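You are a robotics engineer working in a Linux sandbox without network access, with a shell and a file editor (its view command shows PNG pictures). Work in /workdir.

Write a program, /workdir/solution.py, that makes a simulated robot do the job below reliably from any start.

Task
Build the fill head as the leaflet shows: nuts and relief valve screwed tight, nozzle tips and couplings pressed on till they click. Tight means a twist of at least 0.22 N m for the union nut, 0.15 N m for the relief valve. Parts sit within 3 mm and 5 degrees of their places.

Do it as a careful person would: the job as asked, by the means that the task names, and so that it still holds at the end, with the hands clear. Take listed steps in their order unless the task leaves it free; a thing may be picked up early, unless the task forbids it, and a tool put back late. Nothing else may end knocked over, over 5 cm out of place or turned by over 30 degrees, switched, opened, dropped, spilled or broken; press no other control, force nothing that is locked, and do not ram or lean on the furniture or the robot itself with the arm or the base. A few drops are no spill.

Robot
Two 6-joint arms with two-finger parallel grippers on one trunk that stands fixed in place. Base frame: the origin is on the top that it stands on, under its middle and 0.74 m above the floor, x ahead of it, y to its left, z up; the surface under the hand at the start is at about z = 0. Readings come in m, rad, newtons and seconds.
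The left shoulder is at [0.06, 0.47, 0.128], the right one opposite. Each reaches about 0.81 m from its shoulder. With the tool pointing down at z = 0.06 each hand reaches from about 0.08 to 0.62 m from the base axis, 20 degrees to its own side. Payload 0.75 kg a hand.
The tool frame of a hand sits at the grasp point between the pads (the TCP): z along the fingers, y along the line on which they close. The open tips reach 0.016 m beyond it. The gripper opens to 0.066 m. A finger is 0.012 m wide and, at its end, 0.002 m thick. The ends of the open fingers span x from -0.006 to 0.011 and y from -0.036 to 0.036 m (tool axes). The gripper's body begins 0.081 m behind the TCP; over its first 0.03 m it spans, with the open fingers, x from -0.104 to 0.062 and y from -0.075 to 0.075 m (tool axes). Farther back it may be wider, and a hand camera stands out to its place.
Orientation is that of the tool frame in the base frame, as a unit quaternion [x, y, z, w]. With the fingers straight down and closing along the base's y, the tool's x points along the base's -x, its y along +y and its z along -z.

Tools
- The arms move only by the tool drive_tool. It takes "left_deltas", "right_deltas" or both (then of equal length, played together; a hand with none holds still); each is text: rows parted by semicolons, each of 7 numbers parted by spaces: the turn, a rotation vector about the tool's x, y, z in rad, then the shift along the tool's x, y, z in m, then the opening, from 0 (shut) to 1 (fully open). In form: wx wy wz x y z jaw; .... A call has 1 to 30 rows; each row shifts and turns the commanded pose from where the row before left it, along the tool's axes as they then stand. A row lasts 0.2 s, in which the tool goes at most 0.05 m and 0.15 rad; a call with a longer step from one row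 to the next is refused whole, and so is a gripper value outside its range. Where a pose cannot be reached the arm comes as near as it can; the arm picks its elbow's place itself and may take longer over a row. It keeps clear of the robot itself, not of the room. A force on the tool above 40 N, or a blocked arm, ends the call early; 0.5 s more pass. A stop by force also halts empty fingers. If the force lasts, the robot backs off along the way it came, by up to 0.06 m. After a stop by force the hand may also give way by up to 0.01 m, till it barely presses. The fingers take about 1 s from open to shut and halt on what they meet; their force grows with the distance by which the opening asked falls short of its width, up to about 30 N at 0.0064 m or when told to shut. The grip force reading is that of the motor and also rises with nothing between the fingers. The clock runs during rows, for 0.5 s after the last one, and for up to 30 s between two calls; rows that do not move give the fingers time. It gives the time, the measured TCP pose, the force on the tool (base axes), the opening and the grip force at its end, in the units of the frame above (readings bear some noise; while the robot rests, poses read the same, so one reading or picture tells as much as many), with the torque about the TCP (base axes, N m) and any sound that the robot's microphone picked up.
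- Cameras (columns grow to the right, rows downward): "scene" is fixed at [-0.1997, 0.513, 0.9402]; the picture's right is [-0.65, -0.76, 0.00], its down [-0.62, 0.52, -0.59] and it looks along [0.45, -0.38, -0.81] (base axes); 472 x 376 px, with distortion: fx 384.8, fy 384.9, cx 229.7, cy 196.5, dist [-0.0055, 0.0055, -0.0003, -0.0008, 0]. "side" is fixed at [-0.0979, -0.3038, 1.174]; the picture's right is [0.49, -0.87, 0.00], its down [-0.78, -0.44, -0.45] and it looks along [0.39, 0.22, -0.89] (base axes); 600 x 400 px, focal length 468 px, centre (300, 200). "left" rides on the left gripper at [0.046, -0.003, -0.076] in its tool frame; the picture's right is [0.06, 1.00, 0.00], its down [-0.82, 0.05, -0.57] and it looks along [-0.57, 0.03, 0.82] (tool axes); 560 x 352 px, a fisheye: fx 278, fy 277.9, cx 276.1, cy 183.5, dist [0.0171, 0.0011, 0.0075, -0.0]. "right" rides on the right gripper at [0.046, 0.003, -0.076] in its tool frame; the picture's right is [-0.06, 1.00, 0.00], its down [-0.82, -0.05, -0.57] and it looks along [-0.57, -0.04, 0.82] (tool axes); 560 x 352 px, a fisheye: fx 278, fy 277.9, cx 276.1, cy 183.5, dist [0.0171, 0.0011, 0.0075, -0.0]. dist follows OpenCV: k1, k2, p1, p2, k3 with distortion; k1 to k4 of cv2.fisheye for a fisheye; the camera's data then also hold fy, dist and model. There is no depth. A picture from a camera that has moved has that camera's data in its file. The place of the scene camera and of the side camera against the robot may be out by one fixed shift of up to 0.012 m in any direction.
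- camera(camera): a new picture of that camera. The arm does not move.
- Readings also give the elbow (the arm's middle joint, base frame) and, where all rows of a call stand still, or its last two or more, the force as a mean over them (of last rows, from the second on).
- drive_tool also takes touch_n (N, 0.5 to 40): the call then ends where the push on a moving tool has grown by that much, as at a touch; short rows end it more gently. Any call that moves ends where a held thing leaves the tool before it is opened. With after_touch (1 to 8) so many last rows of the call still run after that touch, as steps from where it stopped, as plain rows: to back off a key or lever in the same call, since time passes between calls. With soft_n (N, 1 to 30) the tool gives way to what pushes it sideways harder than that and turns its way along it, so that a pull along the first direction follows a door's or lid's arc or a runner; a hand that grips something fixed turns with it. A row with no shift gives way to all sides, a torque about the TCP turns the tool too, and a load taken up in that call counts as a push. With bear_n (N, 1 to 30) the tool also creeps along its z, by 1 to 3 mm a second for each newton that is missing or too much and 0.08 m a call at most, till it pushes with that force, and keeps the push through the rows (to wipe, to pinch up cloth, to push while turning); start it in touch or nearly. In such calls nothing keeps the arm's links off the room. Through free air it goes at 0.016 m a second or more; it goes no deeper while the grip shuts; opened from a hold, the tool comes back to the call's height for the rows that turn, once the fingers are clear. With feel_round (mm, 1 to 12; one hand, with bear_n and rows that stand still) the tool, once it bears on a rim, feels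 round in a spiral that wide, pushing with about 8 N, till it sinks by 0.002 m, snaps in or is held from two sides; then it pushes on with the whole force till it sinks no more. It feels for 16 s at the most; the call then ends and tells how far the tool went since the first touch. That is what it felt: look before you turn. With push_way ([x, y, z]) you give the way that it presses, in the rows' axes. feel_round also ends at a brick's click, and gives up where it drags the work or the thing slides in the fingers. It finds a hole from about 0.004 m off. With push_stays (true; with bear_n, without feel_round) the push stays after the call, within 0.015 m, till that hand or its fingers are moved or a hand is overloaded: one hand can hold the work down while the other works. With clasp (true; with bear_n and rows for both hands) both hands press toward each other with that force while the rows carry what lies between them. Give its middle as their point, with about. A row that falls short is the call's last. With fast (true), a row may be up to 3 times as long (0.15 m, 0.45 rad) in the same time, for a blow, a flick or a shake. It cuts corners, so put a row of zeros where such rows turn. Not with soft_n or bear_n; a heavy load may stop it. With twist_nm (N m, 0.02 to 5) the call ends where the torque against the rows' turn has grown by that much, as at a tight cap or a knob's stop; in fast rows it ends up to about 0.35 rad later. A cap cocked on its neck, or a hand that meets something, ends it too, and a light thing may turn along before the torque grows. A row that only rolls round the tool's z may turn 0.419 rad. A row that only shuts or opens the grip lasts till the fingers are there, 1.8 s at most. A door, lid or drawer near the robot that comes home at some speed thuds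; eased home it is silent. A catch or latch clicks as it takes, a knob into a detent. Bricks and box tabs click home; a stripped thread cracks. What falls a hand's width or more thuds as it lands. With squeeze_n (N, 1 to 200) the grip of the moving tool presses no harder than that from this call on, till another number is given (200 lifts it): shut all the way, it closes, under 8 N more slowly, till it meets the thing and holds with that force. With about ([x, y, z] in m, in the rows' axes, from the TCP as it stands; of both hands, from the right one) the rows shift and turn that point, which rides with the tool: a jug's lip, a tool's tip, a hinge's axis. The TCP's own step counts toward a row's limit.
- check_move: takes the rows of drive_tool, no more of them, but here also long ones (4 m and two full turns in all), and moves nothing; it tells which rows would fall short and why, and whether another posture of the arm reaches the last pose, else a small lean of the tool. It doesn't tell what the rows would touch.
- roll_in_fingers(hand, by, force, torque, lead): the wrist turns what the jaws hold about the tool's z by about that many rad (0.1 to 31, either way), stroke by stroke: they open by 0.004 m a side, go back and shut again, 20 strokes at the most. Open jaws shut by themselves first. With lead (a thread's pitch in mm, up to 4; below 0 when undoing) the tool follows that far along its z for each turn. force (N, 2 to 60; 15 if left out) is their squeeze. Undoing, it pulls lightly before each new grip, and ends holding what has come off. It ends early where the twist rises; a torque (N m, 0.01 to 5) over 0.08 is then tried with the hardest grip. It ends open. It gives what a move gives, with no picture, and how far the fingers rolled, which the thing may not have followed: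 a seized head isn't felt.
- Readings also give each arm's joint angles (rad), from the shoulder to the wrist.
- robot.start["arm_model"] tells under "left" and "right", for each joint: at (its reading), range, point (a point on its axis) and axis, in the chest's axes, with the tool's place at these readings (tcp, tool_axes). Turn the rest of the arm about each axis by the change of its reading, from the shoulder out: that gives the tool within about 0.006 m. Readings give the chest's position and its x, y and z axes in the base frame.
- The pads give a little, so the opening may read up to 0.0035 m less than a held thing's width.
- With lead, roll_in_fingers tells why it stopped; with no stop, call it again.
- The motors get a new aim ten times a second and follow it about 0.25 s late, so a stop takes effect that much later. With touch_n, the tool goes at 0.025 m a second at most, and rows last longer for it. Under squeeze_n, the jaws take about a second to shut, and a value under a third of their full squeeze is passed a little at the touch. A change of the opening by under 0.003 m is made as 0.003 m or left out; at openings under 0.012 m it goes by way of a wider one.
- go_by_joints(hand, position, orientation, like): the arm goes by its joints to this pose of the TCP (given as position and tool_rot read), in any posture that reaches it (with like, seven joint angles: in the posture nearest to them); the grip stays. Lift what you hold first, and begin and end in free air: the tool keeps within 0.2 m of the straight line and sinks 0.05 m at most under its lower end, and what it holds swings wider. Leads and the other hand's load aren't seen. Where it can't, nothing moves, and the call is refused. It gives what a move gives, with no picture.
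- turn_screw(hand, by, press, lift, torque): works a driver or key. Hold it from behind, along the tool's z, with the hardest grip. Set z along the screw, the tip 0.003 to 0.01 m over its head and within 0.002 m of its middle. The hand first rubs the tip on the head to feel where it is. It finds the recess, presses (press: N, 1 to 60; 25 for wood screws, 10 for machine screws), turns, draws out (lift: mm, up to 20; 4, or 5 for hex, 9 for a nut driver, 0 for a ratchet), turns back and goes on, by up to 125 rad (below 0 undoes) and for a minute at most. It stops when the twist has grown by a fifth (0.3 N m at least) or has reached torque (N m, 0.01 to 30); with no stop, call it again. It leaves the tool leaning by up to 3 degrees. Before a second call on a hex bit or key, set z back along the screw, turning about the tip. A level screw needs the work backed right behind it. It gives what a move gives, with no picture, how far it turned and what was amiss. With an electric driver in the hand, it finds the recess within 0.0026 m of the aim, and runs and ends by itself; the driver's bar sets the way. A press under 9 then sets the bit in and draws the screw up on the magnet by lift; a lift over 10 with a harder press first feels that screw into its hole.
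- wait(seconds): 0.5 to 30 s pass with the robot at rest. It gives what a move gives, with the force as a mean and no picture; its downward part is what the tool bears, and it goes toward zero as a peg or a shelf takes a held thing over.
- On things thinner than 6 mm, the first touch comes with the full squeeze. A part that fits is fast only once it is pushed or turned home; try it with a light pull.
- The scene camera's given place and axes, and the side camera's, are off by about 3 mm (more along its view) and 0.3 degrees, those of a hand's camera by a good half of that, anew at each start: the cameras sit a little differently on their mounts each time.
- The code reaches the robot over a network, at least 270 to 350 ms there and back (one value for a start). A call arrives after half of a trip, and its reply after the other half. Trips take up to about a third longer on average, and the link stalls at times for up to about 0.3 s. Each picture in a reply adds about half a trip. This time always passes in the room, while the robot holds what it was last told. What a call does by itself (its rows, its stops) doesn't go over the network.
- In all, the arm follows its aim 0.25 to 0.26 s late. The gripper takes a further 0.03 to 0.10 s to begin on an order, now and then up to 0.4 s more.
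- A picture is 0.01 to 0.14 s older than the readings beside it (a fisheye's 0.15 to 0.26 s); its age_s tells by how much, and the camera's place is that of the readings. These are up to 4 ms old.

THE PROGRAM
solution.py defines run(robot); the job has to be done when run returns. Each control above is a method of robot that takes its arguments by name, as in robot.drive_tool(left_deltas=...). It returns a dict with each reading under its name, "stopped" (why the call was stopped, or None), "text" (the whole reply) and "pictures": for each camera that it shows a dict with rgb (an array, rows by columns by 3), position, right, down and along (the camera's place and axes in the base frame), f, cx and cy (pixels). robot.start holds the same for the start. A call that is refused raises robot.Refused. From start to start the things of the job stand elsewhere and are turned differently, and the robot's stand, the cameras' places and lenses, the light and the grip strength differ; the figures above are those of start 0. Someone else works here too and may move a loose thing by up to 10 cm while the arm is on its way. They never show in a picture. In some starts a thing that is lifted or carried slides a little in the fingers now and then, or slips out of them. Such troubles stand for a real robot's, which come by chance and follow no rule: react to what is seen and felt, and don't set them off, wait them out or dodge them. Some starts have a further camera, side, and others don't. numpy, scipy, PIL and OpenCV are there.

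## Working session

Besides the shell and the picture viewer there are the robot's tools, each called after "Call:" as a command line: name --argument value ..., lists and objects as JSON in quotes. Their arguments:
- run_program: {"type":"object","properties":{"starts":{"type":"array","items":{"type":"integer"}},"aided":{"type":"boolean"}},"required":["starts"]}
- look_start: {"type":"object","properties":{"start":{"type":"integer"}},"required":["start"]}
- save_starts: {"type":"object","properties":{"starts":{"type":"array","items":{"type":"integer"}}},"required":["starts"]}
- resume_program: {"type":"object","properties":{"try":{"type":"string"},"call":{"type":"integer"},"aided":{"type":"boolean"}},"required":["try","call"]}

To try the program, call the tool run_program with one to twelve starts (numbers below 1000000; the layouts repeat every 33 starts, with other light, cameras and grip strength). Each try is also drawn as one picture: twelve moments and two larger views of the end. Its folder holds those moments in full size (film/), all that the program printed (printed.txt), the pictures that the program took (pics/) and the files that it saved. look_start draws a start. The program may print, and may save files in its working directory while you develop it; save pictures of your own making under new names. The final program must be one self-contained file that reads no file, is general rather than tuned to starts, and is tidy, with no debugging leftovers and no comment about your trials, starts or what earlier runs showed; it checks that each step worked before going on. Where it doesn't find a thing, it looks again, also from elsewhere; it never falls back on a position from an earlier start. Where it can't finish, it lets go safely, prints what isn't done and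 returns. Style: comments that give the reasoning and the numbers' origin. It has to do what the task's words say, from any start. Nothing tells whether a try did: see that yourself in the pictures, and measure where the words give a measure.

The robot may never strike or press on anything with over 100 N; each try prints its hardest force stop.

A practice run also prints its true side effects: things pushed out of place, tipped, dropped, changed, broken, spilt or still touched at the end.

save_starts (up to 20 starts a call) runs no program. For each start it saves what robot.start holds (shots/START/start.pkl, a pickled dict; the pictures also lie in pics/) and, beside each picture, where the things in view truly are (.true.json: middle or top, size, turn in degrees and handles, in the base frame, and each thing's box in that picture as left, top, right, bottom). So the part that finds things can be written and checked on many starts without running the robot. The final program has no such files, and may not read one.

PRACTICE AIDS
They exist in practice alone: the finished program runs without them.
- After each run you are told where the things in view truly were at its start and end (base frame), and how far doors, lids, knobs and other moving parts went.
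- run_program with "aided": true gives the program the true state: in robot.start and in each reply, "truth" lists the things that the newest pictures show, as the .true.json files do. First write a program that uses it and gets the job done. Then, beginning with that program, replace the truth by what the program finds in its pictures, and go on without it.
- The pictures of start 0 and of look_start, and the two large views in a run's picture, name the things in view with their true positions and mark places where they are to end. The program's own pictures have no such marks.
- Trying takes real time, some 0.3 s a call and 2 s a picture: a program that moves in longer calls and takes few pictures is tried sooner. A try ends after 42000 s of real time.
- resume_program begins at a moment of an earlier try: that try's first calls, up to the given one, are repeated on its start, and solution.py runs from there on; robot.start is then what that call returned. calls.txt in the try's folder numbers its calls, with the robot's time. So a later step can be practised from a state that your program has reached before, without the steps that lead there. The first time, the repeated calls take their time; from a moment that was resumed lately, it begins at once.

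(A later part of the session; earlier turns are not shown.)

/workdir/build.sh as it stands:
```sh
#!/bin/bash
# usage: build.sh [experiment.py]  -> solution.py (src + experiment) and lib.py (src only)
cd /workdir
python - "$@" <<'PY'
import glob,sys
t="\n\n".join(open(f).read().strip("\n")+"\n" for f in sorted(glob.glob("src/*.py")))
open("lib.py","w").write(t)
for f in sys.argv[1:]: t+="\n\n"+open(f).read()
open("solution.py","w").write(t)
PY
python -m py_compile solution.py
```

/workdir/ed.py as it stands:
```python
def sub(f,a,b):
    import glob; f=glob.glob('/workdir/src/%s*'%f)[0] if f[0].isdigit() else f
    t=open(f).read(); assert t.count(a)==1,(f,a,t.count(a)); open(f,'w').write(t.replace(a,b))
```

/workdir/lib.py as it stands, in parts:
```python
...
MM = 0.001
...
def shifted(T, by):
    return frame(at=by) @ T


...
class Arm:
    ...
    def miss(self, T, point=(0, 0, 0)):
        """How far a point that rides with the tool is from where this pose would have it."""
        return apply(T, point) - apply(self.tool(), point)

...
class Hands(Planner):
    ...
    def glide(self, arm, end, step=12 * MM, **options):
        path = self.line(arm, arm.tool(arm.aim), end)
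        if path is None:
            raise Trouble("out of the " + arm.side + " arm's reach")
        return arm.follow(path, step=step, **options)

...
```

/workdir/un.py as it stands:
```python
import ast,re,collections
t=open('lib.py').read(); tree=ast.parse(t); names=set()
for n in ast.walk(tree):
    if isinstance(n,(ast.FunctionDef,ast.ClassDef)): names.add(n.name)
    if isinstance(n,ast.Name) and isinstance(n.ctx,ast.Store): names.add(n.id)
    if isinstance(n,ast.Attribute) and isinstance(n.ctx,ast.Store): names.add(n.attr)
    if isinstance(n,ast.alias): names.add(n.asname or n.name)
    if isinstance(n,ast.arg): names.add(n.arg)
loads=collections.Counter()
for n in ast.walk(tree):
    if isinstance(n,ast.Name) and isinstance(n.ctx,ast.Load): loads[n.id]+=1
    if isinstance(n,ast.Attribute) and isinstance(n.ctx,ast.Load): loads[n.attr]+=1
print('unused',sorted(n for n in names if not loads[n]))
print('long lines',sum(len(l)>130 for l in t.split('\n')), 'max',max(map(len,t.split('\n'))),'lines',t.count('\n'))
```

```bash
cd /workdir && awk '/DONE nozzle tip 4/,/DONE nozzle tip 3/' runs/048_start36/trace.txt | grep -v "^    v\|ask" | grep -B22 -A8 "thud" | cut -c1-120;  awk '/DONE nozzle tip 4/,/DONE nozzle tip 3/' runs/047_start44/trace.txt | grep -v "^    v\|ask" | grep -B16 -A8 -m1 "PUSH" | cut -c1-250; grep -n "clicked" src/*.py
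```

```text
  1431 3174s r [ 185 -133   15] off [ 3.4 -0.9  3.2] w27.4 g0 F [ 5  8 16] Mz -0.09 stops so far: 1, the hardest at 40 N
  1432 3176s r [ 185 -133   54] off [-0.2 -0.1 -2.3] w27.9 g0 F [-1 -2 -6] Mz -0.06 stops so far: 1, the hardest at 40 N
WAY nozzle tip 3 [ 181. -139.   12.] r0(0.7+2.0)
  1434 3181s r [ 185 -135   60] off [ 3.1  0.5 -0.4] w27.9 g0 F [0 2 5] Mz 0.01 stops so far: 1, the hardest at 40 N
  1436 3184s r [ 182 -137   24] off [ 0.8 -1.3 -0.3] w27.9 g0 F [1 2 4] Mz 0.03 stops so far: 1, the hardest at 40 N
  1437 3185s r [ 180 -136   24] off [-1.8  0.  -1.2] w27.9 g0 F [0 0 4] Mz 0.03 stops so far: 1, the hardest at 40 N
  1438 3187s r [ 182 -137   25] off [ 0.3 -1.1  0.7] w27.9 g0 F [1 3 3] Mz 0.05 stops so far: 1, the hardest at 40 N
  1439 3189s r [ 182 -134   26] off [0.3 1.6 0.9] w27.9 g0 F [0 2 4] Mz 0.10 stops so far: 1, the hardest at 40 N
  1440 3190s r [ 182 -136   25] off [-0.  -0.1  0.1] w27.9 g0 F [0 3 4] Mz 0.09 stops so far: 1, the hardest at 40 N
  1441 3192s r [ 181 -136   21] off [-0.2 -0.9  0.1] w27.9 g0 F [0 2 4] Mz 0.05 stops so far: 1, the hardest at 40 N
  1442 3193s r [ 181 -137   20] off [-0.4 -1.2 -0.8] w16.8 g33 F [0 0 6] Mz 0.04 stops so far: 1, the hardest at 40 N
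  1443 3196s r [ 181 -138   59] off [-0.5 -2.8 -1.8] w16.8 g33 F [ 0 -1 -6] Mz -0.05 stops so far: 1, the hardest at 40 
  1445 3199s r [339 -13 198] off [-1.3  0.7  4.3] w16.8 g33 F [-4 -4  0] Mz 0.03 stops so far: 1, the hardest at 40 N
  1446 3201s r [340 -13 194] off [-1.   0.6 10.3] w16.8 g33 F [10 18 11] Mz -0.03 stops so far: 1, the hardest at 40 N
  1448 3204s r [339 -13 193] off [-1.3  0.6  9.8] w16.8 g33 F [ 8 15 15] Mz -0.03 stops so far: 1, the hardest at 40 N
  1449 3205s r [339 -12 187] off [-1.5  1.9  3.6] w16.7 g33 F [ 8 18 15] Mz -0.06 stops so far: 1, the hardest at 40 N
  1450 3207s r [339 -12 186] off [-1.1  1.8  2.9] w16.7 g33 F [ 7 17 17] Mz -0.04 stops so far: 1, the hardest at 40 N
  1451 3209s r [340 -13 184] off [-0.7  1.1  0.9] w16.5 g33 F [10 20 16] Mz -0.06 stops so far: 1, the hardest at 40 N
  1452 3210s r [340 -13 184] off [-0.6  1.2  0.9] w16.5 g33 F [ 8 21 16] Mz -0.03 stops so far: 1, the hardest at 40 N
  1453 3212s r [340 -13 184] off [-0.6  1.1  0.9] w16.5 g33 F [ 8 21 16] Mz -0.05 stops so far: 1, the hardest at 40 N
  1454 3214s r [340 -13 184] off [-0.6  0.8  0.8] w16.5 g33 F [ 6 21 15] Mz -0.01 stops so far: 1, the hardest at 40 N
  1456 3217s r [345 -17 179] off [ 6.9  1.7 -1. ] w16.4 g33 F [ 7 16 19] Mz -0.04 stops so far: 1, the hardest at 40 N
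  1457 3219s r [340 -21 175] off [ 1.8 -3.1 -4.5] w16.2 g33 F [ 4  7 18] Mz -0.01 heard: thud stops so far: 1, the harde
  1458 3221s r [336 -22 175] off [-2.  -3.8 -4.3] w16.1 g33 F [-3 -4 14] Mz -0.01 stops so far: 1, the hardest at 40 N
  1459 3223s r [339 -19 175] off [ 0.6 -0.9 -4.6] w16.1 g33 F [-2  0 13] Mz 0.03 stops so far: 1, the hardest at 40 N
  1460 3224s r [338 -19 175] off [ 0.4 -1.  -4.6] w16.1 g33 F [-2 -3 16] Mz 0.02 stops so far: 1, the hardest at 40 N
  1461 3226s r [337 -19 175] off [-1.  -0.2 -4.6] w16.1 g32 F [-2 -3  9] Mz -0.03 stops so far: 1, the hardest at 40 N
  1462 3228s r [337 -19 175] off [-0.8 -0.3 -4.7] w16.1 g32 F [ 0  0 12] Mz -0.01 stops so far: 1, the hardest at 40 N
  1463 3229s r [339 -21 175] off [ 1.  -2.8 -4.7] w16.1 g34 F [1 3 8] Mz 0.02 stops so far: 1, the hardest at 40 N
  1464 3231s r [339 -18 179] off [ 1.2  0.1 -1.2] w16.1 g33 F [-1 -1  4] Mz -0.01 stops so far: 1, the hardest at 40 N
TROUBLE out of the right arm's reach < glide sink insert fit bring
  1154 2384s r [330 -15 179] off [ 1.5 -0.8 -1.1] w16.6 g33 F [ 0  9 17] Mz -0.01 
  1155 2385s r [330 -15 179] off [ 1.6 -0.8 -1.1] w16.6 g33 F [-2  8 17] Mz -0.02 
  1156 2387s r [330 -15 179] off [ 1.6 -0.8 -1.1] w16.6 g33 F [-3  3 11] Mz 0.02 
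  1157 2389s r [330 -15 179] off [ 1.7 -0.6 -1.1] w16.6 g33 F [ 0  8 18] Mz 0.00 
  1159 2391s r [332 -13 178] off [ 1.5 -1.3  4.8] w16.6 g33 F [ 6 14 21] Mz 0.01 
  1160 2393s r [332 -13 178] off [ 1.3 -1.3  4.8] w16.6 g33 F [ 5 13 22] Mz 0.02 
  1161 2394s r [332 -13 178] off [ 1.4 -1.3  4.8] w16.6 g32 F [ 5 12 23] Mz 0.00 
  1162 2396s r [332 -13 178] off [ 1.3 -1.5  4.7] w16.6 g33 F [ 6 15 24] Mz -0.01 
  1163 2398s r [332 -13 178] off [ 1.3 -1.5  4.5] w16.6 g33 F [ 4  7 27] Mz -0.01 
  1164 2399s r [332 -13 178] off [ 1.5 -1.4  4.5] w16.6 g33 F [ 2  4 29] Mz -0.04 
  1165 2401s r [332 -13 176] off [ 1.4 -1.4  3.2] w16.6 g33 F [ 5 11 35] Mz 0.01 
  1166 2403s r [332 -13 176] off [ 1.3 -1.2  3.2] w16.6 g33 F [ 6  7 36] Mz 0.01 
  1167 2404s r [329 -11 164] off [-1.   0.1 -9.3] w13.3 g33 F [ 5  6 26] Mz -0.02 
SINK nozzle tip 6.2 of 7.0 F26
  1168 2406s r [329 -11 164] off [0. 0. 0.] w13.3 g33 F [-5 -8 -2] Mz -0.02 stops so far: 1, the hardest at 42 N stopped in row 2 (right hand): the force on the tool passed its limit at 42 N (the readings are from after the stop); the commanded pose 
  1169 2407s r [329 -10 164] off [ 0.5  0.5 -0.3] w13.3 g33 F [ -8 -17  -6] Mz -0.01 stops so far: 1, the hardest at 42 N
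PUSH clicked False
  1170 2408s r [329  -9 164] off [ 0.7  1.  -0.7] w28.1 g0 F [ -9 -16  -6] Mz 0.03 stops so far: 1, the hardest at 42 N
  1171 2410s r [329  -9 168] off [0.7 1.  0.3] w28.1 g0 F [ -9 -17  -6] Mz 0.02 stops so far: 1, the hardest at 42 N
GAUGE nozzle tip 3 [ 0.8  0.8 18. ] ax [-0.4 -0.6]
  1173 2412s r [330  -7 189] off [ 0.4  1.2 -2.4] w28.1 g0 F [-10 -17  -8] Mz -0.04 stops so far: 1, the hardest at 42 N
  1174 2418s r [332 -16 216] off [ 3.  -0.7  3. ] w15.8 g33 F [ -9 -16  -7] Mz 0.04 stops so far: 1, the hardest at 42 N
  1176 2420s r [330 -16 196] off [ 0.9 -1.1 -2.4] w15.8 g33 F [11 20  8] Mz -0.03 stops so far: 1, the hardest at 42 N
  1178 2423s r [329 -15 197] off [ 0.3  0.1 -1.2] w15.8 g33 F [5 9 0] Mz -0.02 stops so far: 1, the hardest at 42 N
  1179 2424s r [329 -15 192] off [-0.4  0.5  0. ] w15.8 g32 F [12 20  6] Mz -0.01 stops so far: 1, the hardest at 42 N
src/25_things.py:115:        self.part, self.begun, self.clicked, self.done = None, False, False, False
src/40_arm.py:44:        self.clicked = False
src/40_arm.py:185:        self.clicked |= bool(re.search("heard:.*(snap|click)", reply.get("text", "")))
src/65_fitting.py:89:        """Press down with a point of the tool, harder and harder, till the part has clicked and is home.
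src/65_fitting.py:94:        enough, start, aside = 24 if seat.clicked else 42, arm.miss(home, point), np.zeros(3)
src/65_fitting.py:100:            if arm.clicked:     # the click comes up to 3 mm short of home
src/65_fitting.py:109:        seat.clicked |= arm.clicked
src/65_fitting.py:135:        arm.clicked = False
src/65_fitting.py:138:        if seat.clicked:
src/70_job.py:32:        arm.clicked = seat.clicked = False
src/70_job.py:38:            seat.part.pose = self.seat_pose(seat, seat.rest * (not seat.clicked))
src/70_job.py:48:        elif seat.pressed and (not seat.clicked or self.seat_height(seat) > 1.5 * MM):
```

```bash
cd /workdir && sed -i 's/ stops so far: [0-9]*, the hardest at [0-9]* N//' runs/04[789]*/trace.txt; grep -n -A22 "^  1442 " runs/048_start36/trace.txt | cut -c1-130; echo; grep -B44 -m1 "^  1154 " runs/047_start44/trace.txt | grep -v ask | cut -c1-130
```

```text
2558:  1442 3193s r [ 181 -137   20] off [-0.4 -1.2 -0.8] w16.8 g33 F [0 0 6] Mz 0.04
2559-  1443 3196s r [ 181 -138   59] off [-0.5 -2.8 -1.8] w16.8 g33 F [ 0 -1 -6] Mz -0.05
2560-    v344 held n57 q0.81/0.81 pad [-0.  -0.2  0.7] lean 0.4 
2561-  1445 3199s r [339 -13 198] off [-1.3  0.7  4.3] w16.8 g33 F [-4 -4  0] Mz 0.03
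2562-  1446 3201s r [340 -13 194] off [-1.   0.6 10.3] w16.8 g33 F [10 18 11] Mz -0.03
2563-    v345 sight_manifold n48 sh0.75 q0.71 d [0.3 0.4 0.8] ax [ 0.  -0.1 -0. ]
2564-    v345 held n37 q0.50/0.70 pad [ 0.   0.  -0.4] lean 2.1 SLID
2565-  1448 3204s r [339 -13 193] off [-1.3  0.6  9.8] w16.8 g33 F [ 8 15 15] Mz -0.03
2566-  1449 3205s r [339 -12 187] off [-1.5  1.9  3.6] w16.7 g33 F [ 8 18 15] Mz -0.06
2567-  1450 3207s r [339 -12 186] off [-1.1  1.8  2.9] w16.7 g33 F [ 7 17 17] Mz -0.04
2568-  1451 3209s r [340 -13 184] off [-0.7  1.1  0.9] w16.5 g33 F [10 20 16] Mz -0.06
2569-  1452 3210s r [340 -13 184] off [-0.6  1.2  0.9] w16.5 g33 F [ 8 21 16] Mz -0.03
2570-  1453 3212s r [340 -13 184] off [-0.6  1.1  0.9] w16.5 g33 F [ 8 21 16] Mz -0.05
2571-  1454 3214s r [340 -13 184] off [-0.6  0.8  0.8] w16.5 g33 F [ 6 21 15] Mz -0.01
2572-    v346 sight_manifold n39 sh0.63 q0.63 d [-0.6  0.7 -0.4] ax [ 0.1 -0.1 -0. ]
2573-    v346 held n9 q0.09/0.69 pad [-0.5 -0.  -3.5] lean 38.4 SLID
2574-  1456 3217s r [345 -17 179] off [ 6.9  1.7 -1. ] w16.4 g33 F [ 7 16 19] Mz -0.04
2575-  1457 3219s r [340 -21 175] off [ 1.8 -3.1 -4.5] w16.2 g33 F [ 4  7 18] Mz -0.01 heard: thud
2576-  1458 3221s r [336 -22 175] off [-2.  -3.8 -4.3] w16.1 g33 F [-3 -4 14] Mz -0.01
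2577-  1459 3223s r [339 -19 175] off [ 0.6 -0.9 -4.6] w16.1 g33 F [-2  0 13] Mz 0.03
2578-  1460 3224s r [338 -19 175] off [ 0.4 -1.  -4.6] w16.1 g33 F [-2 -3 16] Mz 0.02
2579-  1461 3226s r [337 -19 175] off [-1.  -0.2 -4.6] w16.1 g32 F [-2 -3  9] Mz -0.03
2580-  1462 3228s r [337 -19 175] off [-0.8 -0.3 -4.7] w16.1 g32 F [ 0  0 12] Mz -0.01

  1115 2326s r [327 -15 182] off [ 1.7 -1.3  0.9] w16.6 g33 F [ 5  8 21] Mz -0.04 
  1116 2328s r [327 -14 182] off [ 1.8 -1.   0.8] w16.6 g33 F [ 4  4 19] Mz 0.03 
  1117 2329s r [327 -14 182] off [ 1.6 -0.9  0.9] w16.6 g33 F [ 5  6 20] Mz -0.03 
  1118 2331s r [326 -14 182] off [ 1.4 -1.1  0.8] w16.6 g33 F [ 8  8 21] Mz 0.00 
  1119 2332s r [327 -14 182] off [ 1.6 -1.   0.8] w16.6 g33 F [ 7  7 20] Mz 0.01 
  1120 2334s r [326 -14 182] off [ 1.5 -1.1  0.7] w16.6 g33 F [ 5  2 18] Mz 0.00 
  1121 2336s r [326 -14 182] off [ 1.5 -0.8  0.7] w16.6 g33 F [ 8  7 22] Mz 0.00 
  1122 2337s r [327 -14 182] off [ 1.7 -0.7  0.7] w16.6 g33 F [ 8  4 22] Mz -0.02 
  1123 2339s r [326 -14 182] off [ 1.5 -0.7  0.7] w16.6 g33 F [ 6  1 23] Mz 0.00 
    v199 sight_manifold n72 sh0.92 q0.83 d [ 0.   0.5 -0.1] ax [ 0.  -0.1 -0. ]
    v199 held n42 q0.49/0.50 
  1125 2341s r [326 -14 182] off [ 1.5 -0.8  0.6] w16.6 g33 F [ 8  4 24] Mz 0.03 
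  1126 2343s r [326 -14 181] off [ 1.5 -0.7  0.4] w16.6 g34 F [ 7  3 23] Mz -0.02 
  1127 2344s r [326 -14 181] off [ 1.3 -0.8  0.4] w16.6 g33 F [10  6 23] Mz 0.01 
  1128 2346s r [326 -14 181] off [ 1.4 -0.6  0. ] w16.6 g33 F [11  7 24] Mz 0.00 
  1129 2348s r [326 -14 181] off [ 1.4 -0.4 -0.1] w16.6 g33 F [11  5 23] Mz 0.03 
  1130 2349s r [326 -13 181] off [ 1.3 -0.1 -0.1] w16.6 g34 F [11  4 23] Mz 0.04 
  1131 2351s r [326 -13 181] off [ 1.1  0.1 -0.3] w16.6 g33 F [11  2 24] Mz 0.02 
    v200 sight_manifold n72 sh0.92 q0.84 d [-0.1  0.3 -0.2] ax [ 0. -0. -0.]
    v200 held n34 q0.41/0.51 
  1133 2353s r [325 -14 180] off [-0.3 -0.2 -1.1] w16.6 g33 F [12  7 21] Mz -0.02 
  1134 2355s r [324 -14 180] off [-0.5 -0.2  7.4] w16.6 g33 F [ 9  4 25] Mz -0.03 
SINK nozzle tip 14.2 of 7.0 F25
  1135 2356s r [325 -13 180] off [-1.6 -0.3 -1.3] w16.6 g33 F [ -2 -15  18] Mz -0.01 
    v201 held n38 q0.45/0.49 pad [-0.6 -0.1 -1.3] lean 0.1 
  1137 2358s r [325 -13 180] off [-3.3  1.2  0.1] w16.6 g34 F [ 8  4 21] Mz -0.01 
    v202 sight_manifold n75 sh0.97 q0.86 d [ 0.2  0.6 -0.2] ax [-0.1 -0.1 -0. ]
    v202 held n30 q0.38/0.46 
  1139 2360s r [325 -14 180] off [-3.4  0.9  0.2] w16.6 g33 F [ 4  0 19] Mz -0.05 
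  1140 2362s r [325 -14 180] off [-3.2  1.   0.2] w16.6 g33 F [ 4  2 22] Mz -0.01 
  1141 2364s r [325 -13 179] off [-2.9  2.  -0.5] w16.6 g33 F [ 5  5 23] Mz -0.03 
  1142 2365s r [325 -13 179] off [-3.   1.8 -0.6] w16.6 g33 F [ 4  6 23] Mz -0.06 
  1143 2367s r [325 -13 179] off [-2.9  1.9 -0.7] w16.6 g33 F [ 5  7 23] Mz 0.00 
  1144 2368s r [325 -13 179] off [-2.7  2.  -0.7] w16.6 g33 F [ 2  6 23] Mz -0.04 
  1145 2370s r [325 -13 179] off [-2.8  1.8 -0.9] w16.6 g33 F [ 2  9 22] Mz -0.03 
  1146 2372s r [325 -13 179] off [-2.6  1.9 -0.8] w16.6 g33 F [ 2  8 20] Mz -0.03 
  1147 2373s r [326 -13 179] off [-2.5  2.  -0.8] w16.6 g32 F [ 0  8 22] Mz -0.07 
    v203 sight_manifold n73 sh0.95 q0.85 d [-0.2 -0.3 -0.2] ax [ 0.  0. -0.]
    v203 held n34 q0.39/0.45 
  1149 2376s r [326 -13 179] off [-2.3  2.  -0.8] w16.6 g33 F [ 1 11 20] Mz 0.01 
  1150 2377s r [326 -13 179] off [-2.3  1.8 -0.8] w16.6 g32 F [ 0 12 20] Mz 0.00 
  1151 2379s r [326 -13 179] off [-2.3  1.7 -0.8] w16.6 g32 F [-4  3 13] Mz 0.03 
  1152 2380s r [326 -14 179] off [-1.8  0.9 -0.8] w16.6 g33 F [ 1 14 18] Mz 0.00 
  1153 2382s r [329 -16 179] off [ 1.4 -1.  -1.1] w16.6 g33 F [ 0 13 19] Mz -0.01 
  1154 2384s r [330 -15 179] off [ 1.5 -0.8 -1.1] w16.6 g33 F [ 0  9 17] Mz -0.01 
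```

```bash
cd /workdir && grep -B46 -m1 "^  1115 " runs/047_start44/trace.txt | grep -v ask | cut -c1-130; cat fv.py; cat sz.py
```

```text
  1078 2278s r [327 -11 183] off [0.4 1.9 1. ] w16.6 g33 F [ 6 13  8] Mz 0.03 
  1079 2280s r [326 -13 183] off [-0.5 -0.1  0.9] w16.6 g33 F [ 5 12  6] Mz 0.03 
  1080 2281s r [328 -14 183] off [ 1.9 -1.2  7.4] w16.6 g33 F [3 7 8] Mz 0.00 
SINK nozzle tip 16.3 of 7.0 F8
  1081 2282s r [328 -15 193] off [ 1.6 -1.5 11.2] w16.6 g33 F [ -6 -10  -5] Mz -0.05 
    v190 held n31 q0.45/0.52 
  1083 2284s r [329 -14 189] off [ 2.4 -0.7  7.3] w16.6 g33 F [4 5 4] Mz 0.02 
    v191 sight_manifold n76 sh0.92 q0.81 d [ 0.2 -0.2 -0.1] ax [ 0.  0. -0.]
    v191 held n34 q0.46/0.49 
  1085 2286s r [327 -12 183] off [0.6 0.9 0.8] w16.6 g33 F [ 7 11 13] Mz 0.03 
  1086 2288s r [327 -12 183] off [0.5 0.9 0.8] w16.6 g33 F [ 7 10 13] Mz -0.01 
  1087 2290s r [326 -13 182] off [0.1 0.5 0.6] w16.6 g33 F [ 9 15 14] Mz -0.03 
  1088 2291s r [326 -13 182] off [-0.4 -0.3  0.5] w16.6 g32 F [ 7 12 14] Mz -0.03 
    v192 sight_manifold n74 sh0.94 q0.83 d [ 0.   0.4 -0.2] ax [ 0.  -0.1 -0. ]
    v192 held n31 q0.42/0.50 
  1090 2293s r [326 -14 183] off [-0.5 -0.6  7.6] w16.6 g33 F [ 7 11 17] Mz 0.01 
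SINK nozzle tip 16.2 of 7.0 F17
  1091 2295s r [324 -16 183] off [-2.  -3.3  1. ] w16.6 g33 F [-5 -8 -2] Mz 0.00 
    v193 held n37 q0.47/0.49 pad [-0.2 -0.1 -0.1] lean -0.0 
  1093 2296s r [325 -15 183] off [-1.3 -0.6  1.2] w16.6 g33 F [0 0 8] Mz 0.02 
    v194 sight_manifold n67 sh0.87 q0.81 d [ 0.   0.1 -0.1] ax [ 0. -0. -0.]
    v194 held n34 q0.45/0.50 
  1095 2299s r [326 -14 183] off [-0.5  1.   1.1] w16.6 g33 F [ 4  9 15] Mz 0.00 
  1096 2300s r [326 -13 183] off [-0.5  1.2  1.1] w16.6 g33 F [ 3  6 16] Mz 0.01 
  1097 2302s r [326 -13 183] off [-0.5  1.3  1.1] w16.6 g33 F [ 3  6 17] Mz -0.01 
  1098 2304s r [326 -13 183] off [-0.4  1.4  1.1] w16.6 g33 F [ 3  7 18] Mz 0.02 
  1099 2305s r [326 -13 183] off [-0.5  1.3  1.1] w16.6 g33 F [ 4  7 16] Mz 0.05 
  1100 2307s r [326 -14 183] off [-0.5  1.   1. ] w16.6 g33 F [ 5 11 18] Mz 0.02 
  1101 2309s r [326 -14 183] off [-0.4  1.   1. ] w16.6 g33 F [ 4 13 18] Mz 0.02 
  1102 2310s r [326 -14 183] off [-0.6  0.8  1.1] w16.6 g33 F [ 4 14 16] Mz 0.00 
  1103 2312s r [326 -14 183] off [-0.5  0.6  7.5] w16.6 g33 F [ 5 13 22] Mz 0.00 
SINK nozzle tip 16.5 of 7.0 F22
  1104 2313s r [326 -14 182] off [-0.  -0.4  0.8] w16.6 g33 F [ -8 -11  13] Mz -0.02 
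    v195 held n33 q0.45/0.51 pad [ 0.1  0.  -0.3] lean 0.2 
  1106 2315s r [327 -12 182] off [-0. -0.  1.] w16.9 g33 F [-4 -6 22] Mz -0.06 
    v196 sight_manifold n71 sh0.90 q0.83 d [-0.7 -0.4  0. ] ax [ 0.1  0.  -0. ]
    v196 held n40 q0.47/0.47 
  1108 2317s r [327 -12 182] off [0.4 0.4 1. ] w16.6 g33 F [ 6 13 17] Mz 0.03 
  1109 2319s r [327 -12 182] off [0.4 0.4 1. ] w16.6 g33 F [ 5 12 18] Mz 0.03 
  1110 2320s r [327 -12 182] off [ 0.2 -0.2  7.4] w16.6 g33 F [ 5 12 22] Mz -0.03 
SINK nozzle tip 16.4 of 7.0 F22
  1111 2321s r [327 -15 182] off [ 0.3 -2.2  1. ] w16.6 g33 F [-5 -7  3] Mz 0.04 
    v197 held n35 q0.44/0.45 pad [-0.   0.  -0.2] lean -0.3 
  1113 2323s r [327 -15 182] off [ 2.1 -1.4  1.2] w16.6 g32 F [ -7 -11  21] Mz 0.02 
    v198 sight_manifold n75 sh0.96 q0.82 d [ 0.3 -0.   0.4] ax [-0.  -0.1 -0. ]
    v198 held n36 q0.46/0.48 
  1115 2326s r [327 -15 182] off [ 1.7 -1.3  0.9] w16.6 g33 F [ 5  8 21] Mz -0.04 
# fv.py RUN i j ...: views with the manifold model (green) and the held part (red)
from off import *
run=sys.argv[1]; L=views(run); c=load(run); ims=[]
for i in map(int,sys.argv[2:]):
    e=L[i]; v=mkview(e); k=1.5; im=cv2.resize(v.rgb.astype(np.uint8),None,fx=k,fy=k,interpolation=cv2.INTER_CUBIC)
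    eye=apply(invert(c.manifold),v.pose[:3,3]); dots(im,v.pixels(apply(c.manifold,manifold_edges(eye)[:,:3])),(0,255,0),1,k)
    if e['kind']:
        K=next(x for x in KINDS if x.name==e['kind']); P=v.pose@invert(v.mount)@e['grip']; dots(im,v.pixels(apply(P,K.edges(apply(invert(P),v.pose[:3,3]))[:,:3])),(255,0,0),0,k)
    ims.append(im)
util.save('m',util.grid(ims,2))
# sz.py RUN...: insert attempts per seat
import sys,re
for run in sys.argv[1:]:
    out=[];cur=[];way=''
    for l in open('runs/%s/trace.txt'%run):
        if l.startswith('WAY'): way=l.split(']')[-1].split('(')[0].strip()
        if l.startswith('SINK') and 'of -1.0' not in l: cur.append(re.search(r'(-?[\d.]+) of',l)[1])
        if l.startswith('DONE'):
            if len(cur)>1: out.append('%s %s:%s'%(''.join(l.split()[2:4])[:8],way,','.join(cur)))
            cur=[]
    print(run[-3:],' | '.join(out))
```

```bash
cd /workdir && grep -B22 -m1 "^  1078 " runs/047_start44/trace.txt | grep -v ask | cut -c1-130; sed -i 's/K=next(x for x in KINDS if/K=next(x for x in (TUBE,NUT,BELL,TIP,VALVE,COUPLING) if/' fv.py; python fv.py 047_start44 187 188 189 190; python sz.py $(cd runs; ls -d 04[789]*)
```

```text
  1059 2249s r [  98 -100   63] off [-1.3 -1.5  2.5] w27.7 g0 F [-1 -8  0] Mz 0.04 
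    v186 sight_manifold n16 sh0.84 q0.84 d [ 0.2 -1.2 -1.4] ax [-0.   0.3 -0. ]
    v186 fit_of n48 sh0.81 q0.73 d [0.4 0.4 5.1] ax [ 0.2 -0.1  0. ]
  1061 2252s r [  98 -101   25] off [-1.4  0.3 -0.7] w27.7 g0 F [0 1 5] Mz 0.06 
  1062 2253s r [  99 -101   27] off [-0.4  0.5  0.6] w27.7 g0 F [1 1 4] Mz 0.03 
  1063 2254s r [  99 -100   20] off [-0.6  0.9 -1.9] w27.7 g0 F [0 2 4] Mz 0.02 
  1064 2256s r [  99 -101   20] off [-0.7  0.7 -2.2] w16.9 g33 F [0 0 7] Mz -0.01 
  1065 2258s r [ 100 -100   60] off [ 0.6  0.8 -2.3] w16.9 g33 F [ 0  0 -6] Mz -0.02 
    v187 held n35 q0.49/0.52 pad [-0.8 -0.   0.2] lean -0.5 
  1067 2262s r [330 -15 187] off [ 3.4 -1.5 -4.5] w16.9 g33 F [ 8 15  4] Mz 0.02 
  1068 2263s r [329 -14 183] off [ 2.5 -1.1  1. ] w16.6 g33 F [ 8 14  5] Mz -0.01 
    v188 sight_manifold n72 sh0.94 q0.84 d [-1.1 -0.4  0. ] ax [ 0.2  0.  -0. ]
    v188 held n38 q0.47/0.51 
  1070 2266s r [325 -12 183] off [-1.7  0.8  1.3] w16.6 g33 F [ 5 10  2] Mz 0.02 
  1071 2268s r [325 -13 183] off [-1.4  0.7  1.2] w16.6 g33 F [ 7 12  4] Mz 0.00 
  1072 2269s r [325 -13 183] off [-1.5  0.5  1.2] w16.6 g33 F [ 8 14  5] Mz 0.03 
  1073 2271s r [326 -13 183] off [-0.8 -0.2  1. ] w16.6 g33 F [ 5 10  2] Mz 0.05 
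    v189 sight_manifold n74 sh0.95 q0.83 d [ 0.1  0.  -0. ] ax [ 0. -0. -0.]
    v189 held n36 q0.47/0.48 
  1075 2273s r [326 -14 183] off [ 0.1 -1.2  1.4] w16.6 g34 F [4 6 0] Mz -0.02 
  1076 2275s r [326 -14 183] off [-0.7 -0.4  1. ] w16.6 g33 F [ 7 13  6] Mz 0.02 
  1077 2276s r [327 -13 183] off [ 0.8 -0.1  1.3] w16.6 g34 F [ 6 10  4] Mz -0.01 
  1078 2278s r [327 -11 183] off [0.4 1.9 1. ] w16.6 g33 F [ 6 13  8] Mz 0.03 
t29 valve220 r-62:6.1,6.3,4.5,4.7,6.1,-1.1 | tube3 l-37:11.3,0.6 | bell3 r0:5.3,0.6 | bell1 l0:81.1,78.0,81.3,82.2,81.0,81.1,90.8,81.6,91.6,91.0,0.9
t30 bell1 r25:80.8,1.2 | coupling r0:14.0,6.2
t31 valve369 l62:6.1,5.2,5.7,-0.9
t32 coupling r0:13.8,6.7
t42 bell1 r12:80.0,-0.7 | coupling r0:15.8,7.9
t43 tube4 l-25:5.4,14.6,6.4,10.7,8.4,4.3 | nut4 l37:109.2,0.1 | bell4 r0:80.9,81.9,80.2,0.3 | bell3 r0:79.5,0.0
t44 valve170 r-62:6.1,-1.1 | nut3 r-25:89.5,-0.3 | bell3 r0:80.1,-0.2 | tip3 r12:16.3,16.2,16.5,16.4,14.2,6.2,8.2 | coupling l-12:13.8,14.1,7.4
t88 
t34 
t35 tube3 l-37:12.4,12.4,11.7,13.1,12.6,2.6 | tip2 r0:10.0,9.3
t36 tube4 l-25:9.0,-0.7 | tube3 l-12:9.5,1.9 | bell3 r0:81.0,0.7 | bell2 r25:82.2,0.3 | tip3 l-12:8.3,7.9
t37 
t45 bell2 r0:81.3,81.1,0.6 | bell1 r25:80.3,80.4,-0.1
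t46 coupling l0:14.4,8.1
t47 tube1 l-12:8.8,-1.2
t64 
t38 nut3 r-25:89.2,0.5
t39 
t40 bell2 r25:80.2,0.2
t41 bell2 r25:81.1,81.1,0.4
t48 
t49 valve191 r-62:5.1,-0.4
t50 
t99 tube3 l-37:11.2,1.1
```

View /workdir/v/m.png

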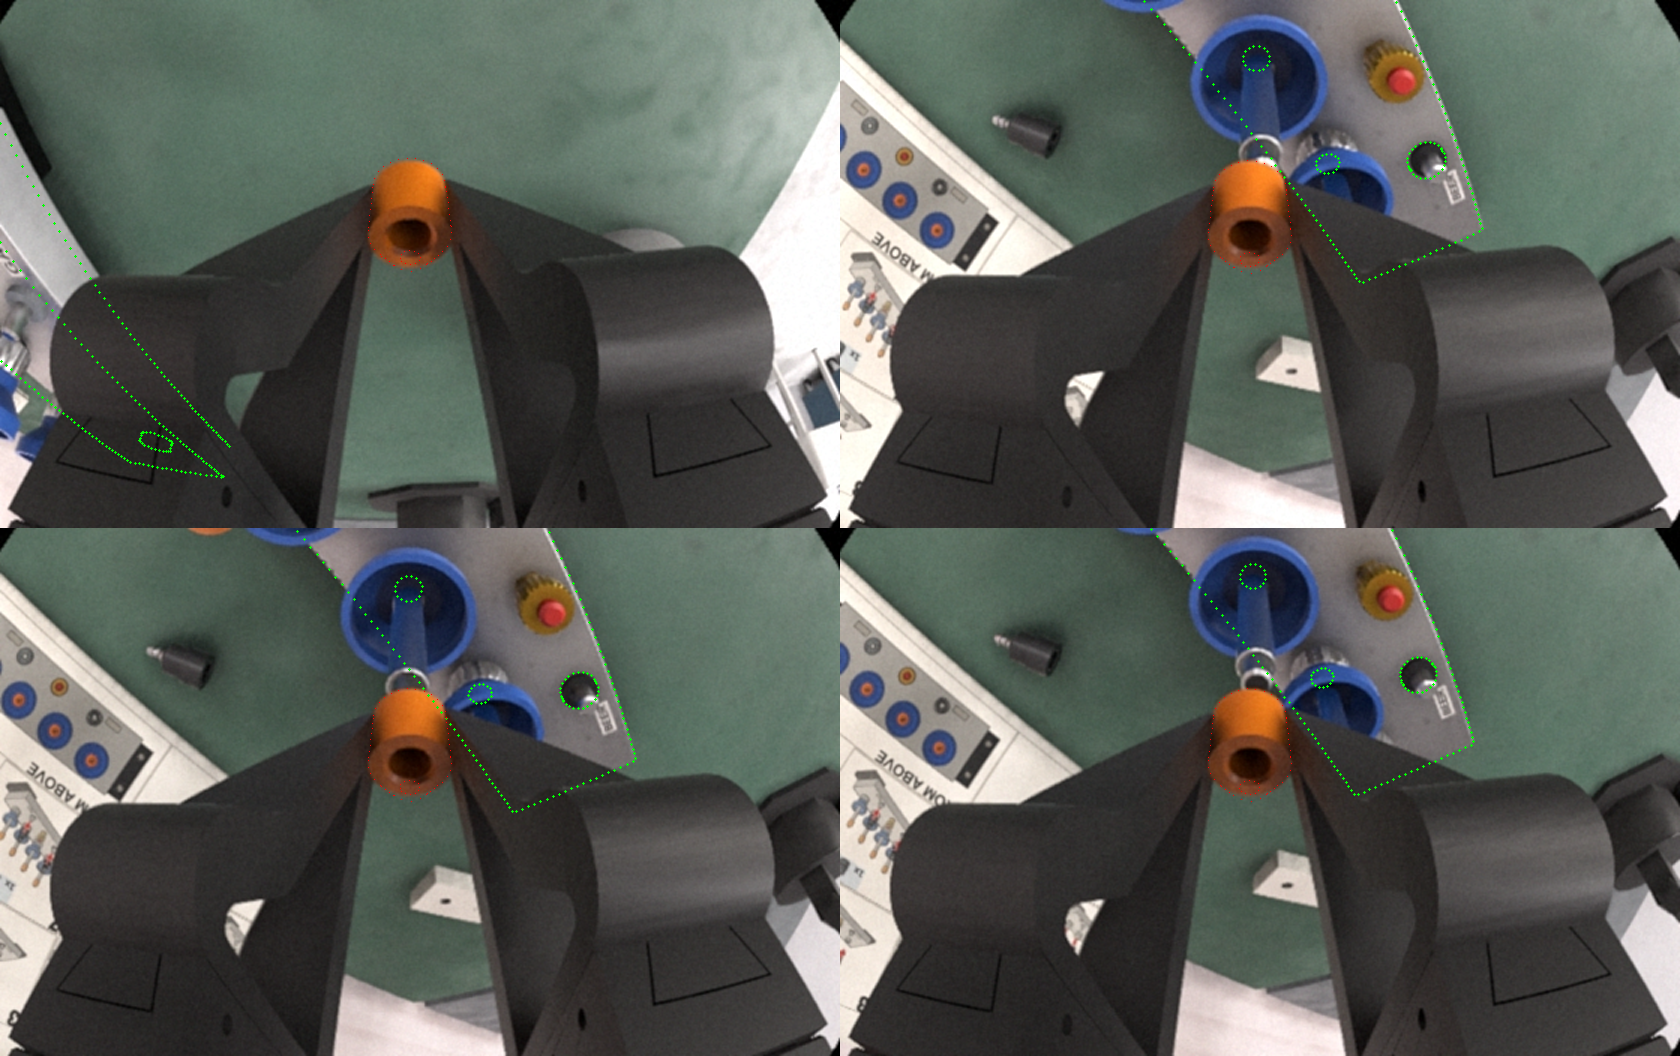

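```bash
cd /workdir && cat > e15.py <<'EOF'
from ed import sub
sub('65', """        seat.clicked |= arm.clicked
        self.glide(arm, shifted(home, -arm.miss(home, point)[2] * Z), free=False)
""", """        self.glide(arm, shifted(home, -arm.miss(home, point)[2] * Z), free=False)
        seat.clicked |= arm.clicked
""")
sub('65', """        self.glide(arm, shifted(home, seat.rest * Z), step=7 * MM, free=False)
        arm.clicked = False
""", """        arm.clicked = False
        self.glide(arm, shifted(home, seat.rest * Z), step=7 * MM, free=False)
""")
EOF
PYTHONPATH=. python e15.py && ./build.sh x_dev.py && python un.py; rm -rf runs/*/pics
```

```text
unused ['_']
long lines 0 max 129 lines 2261
```

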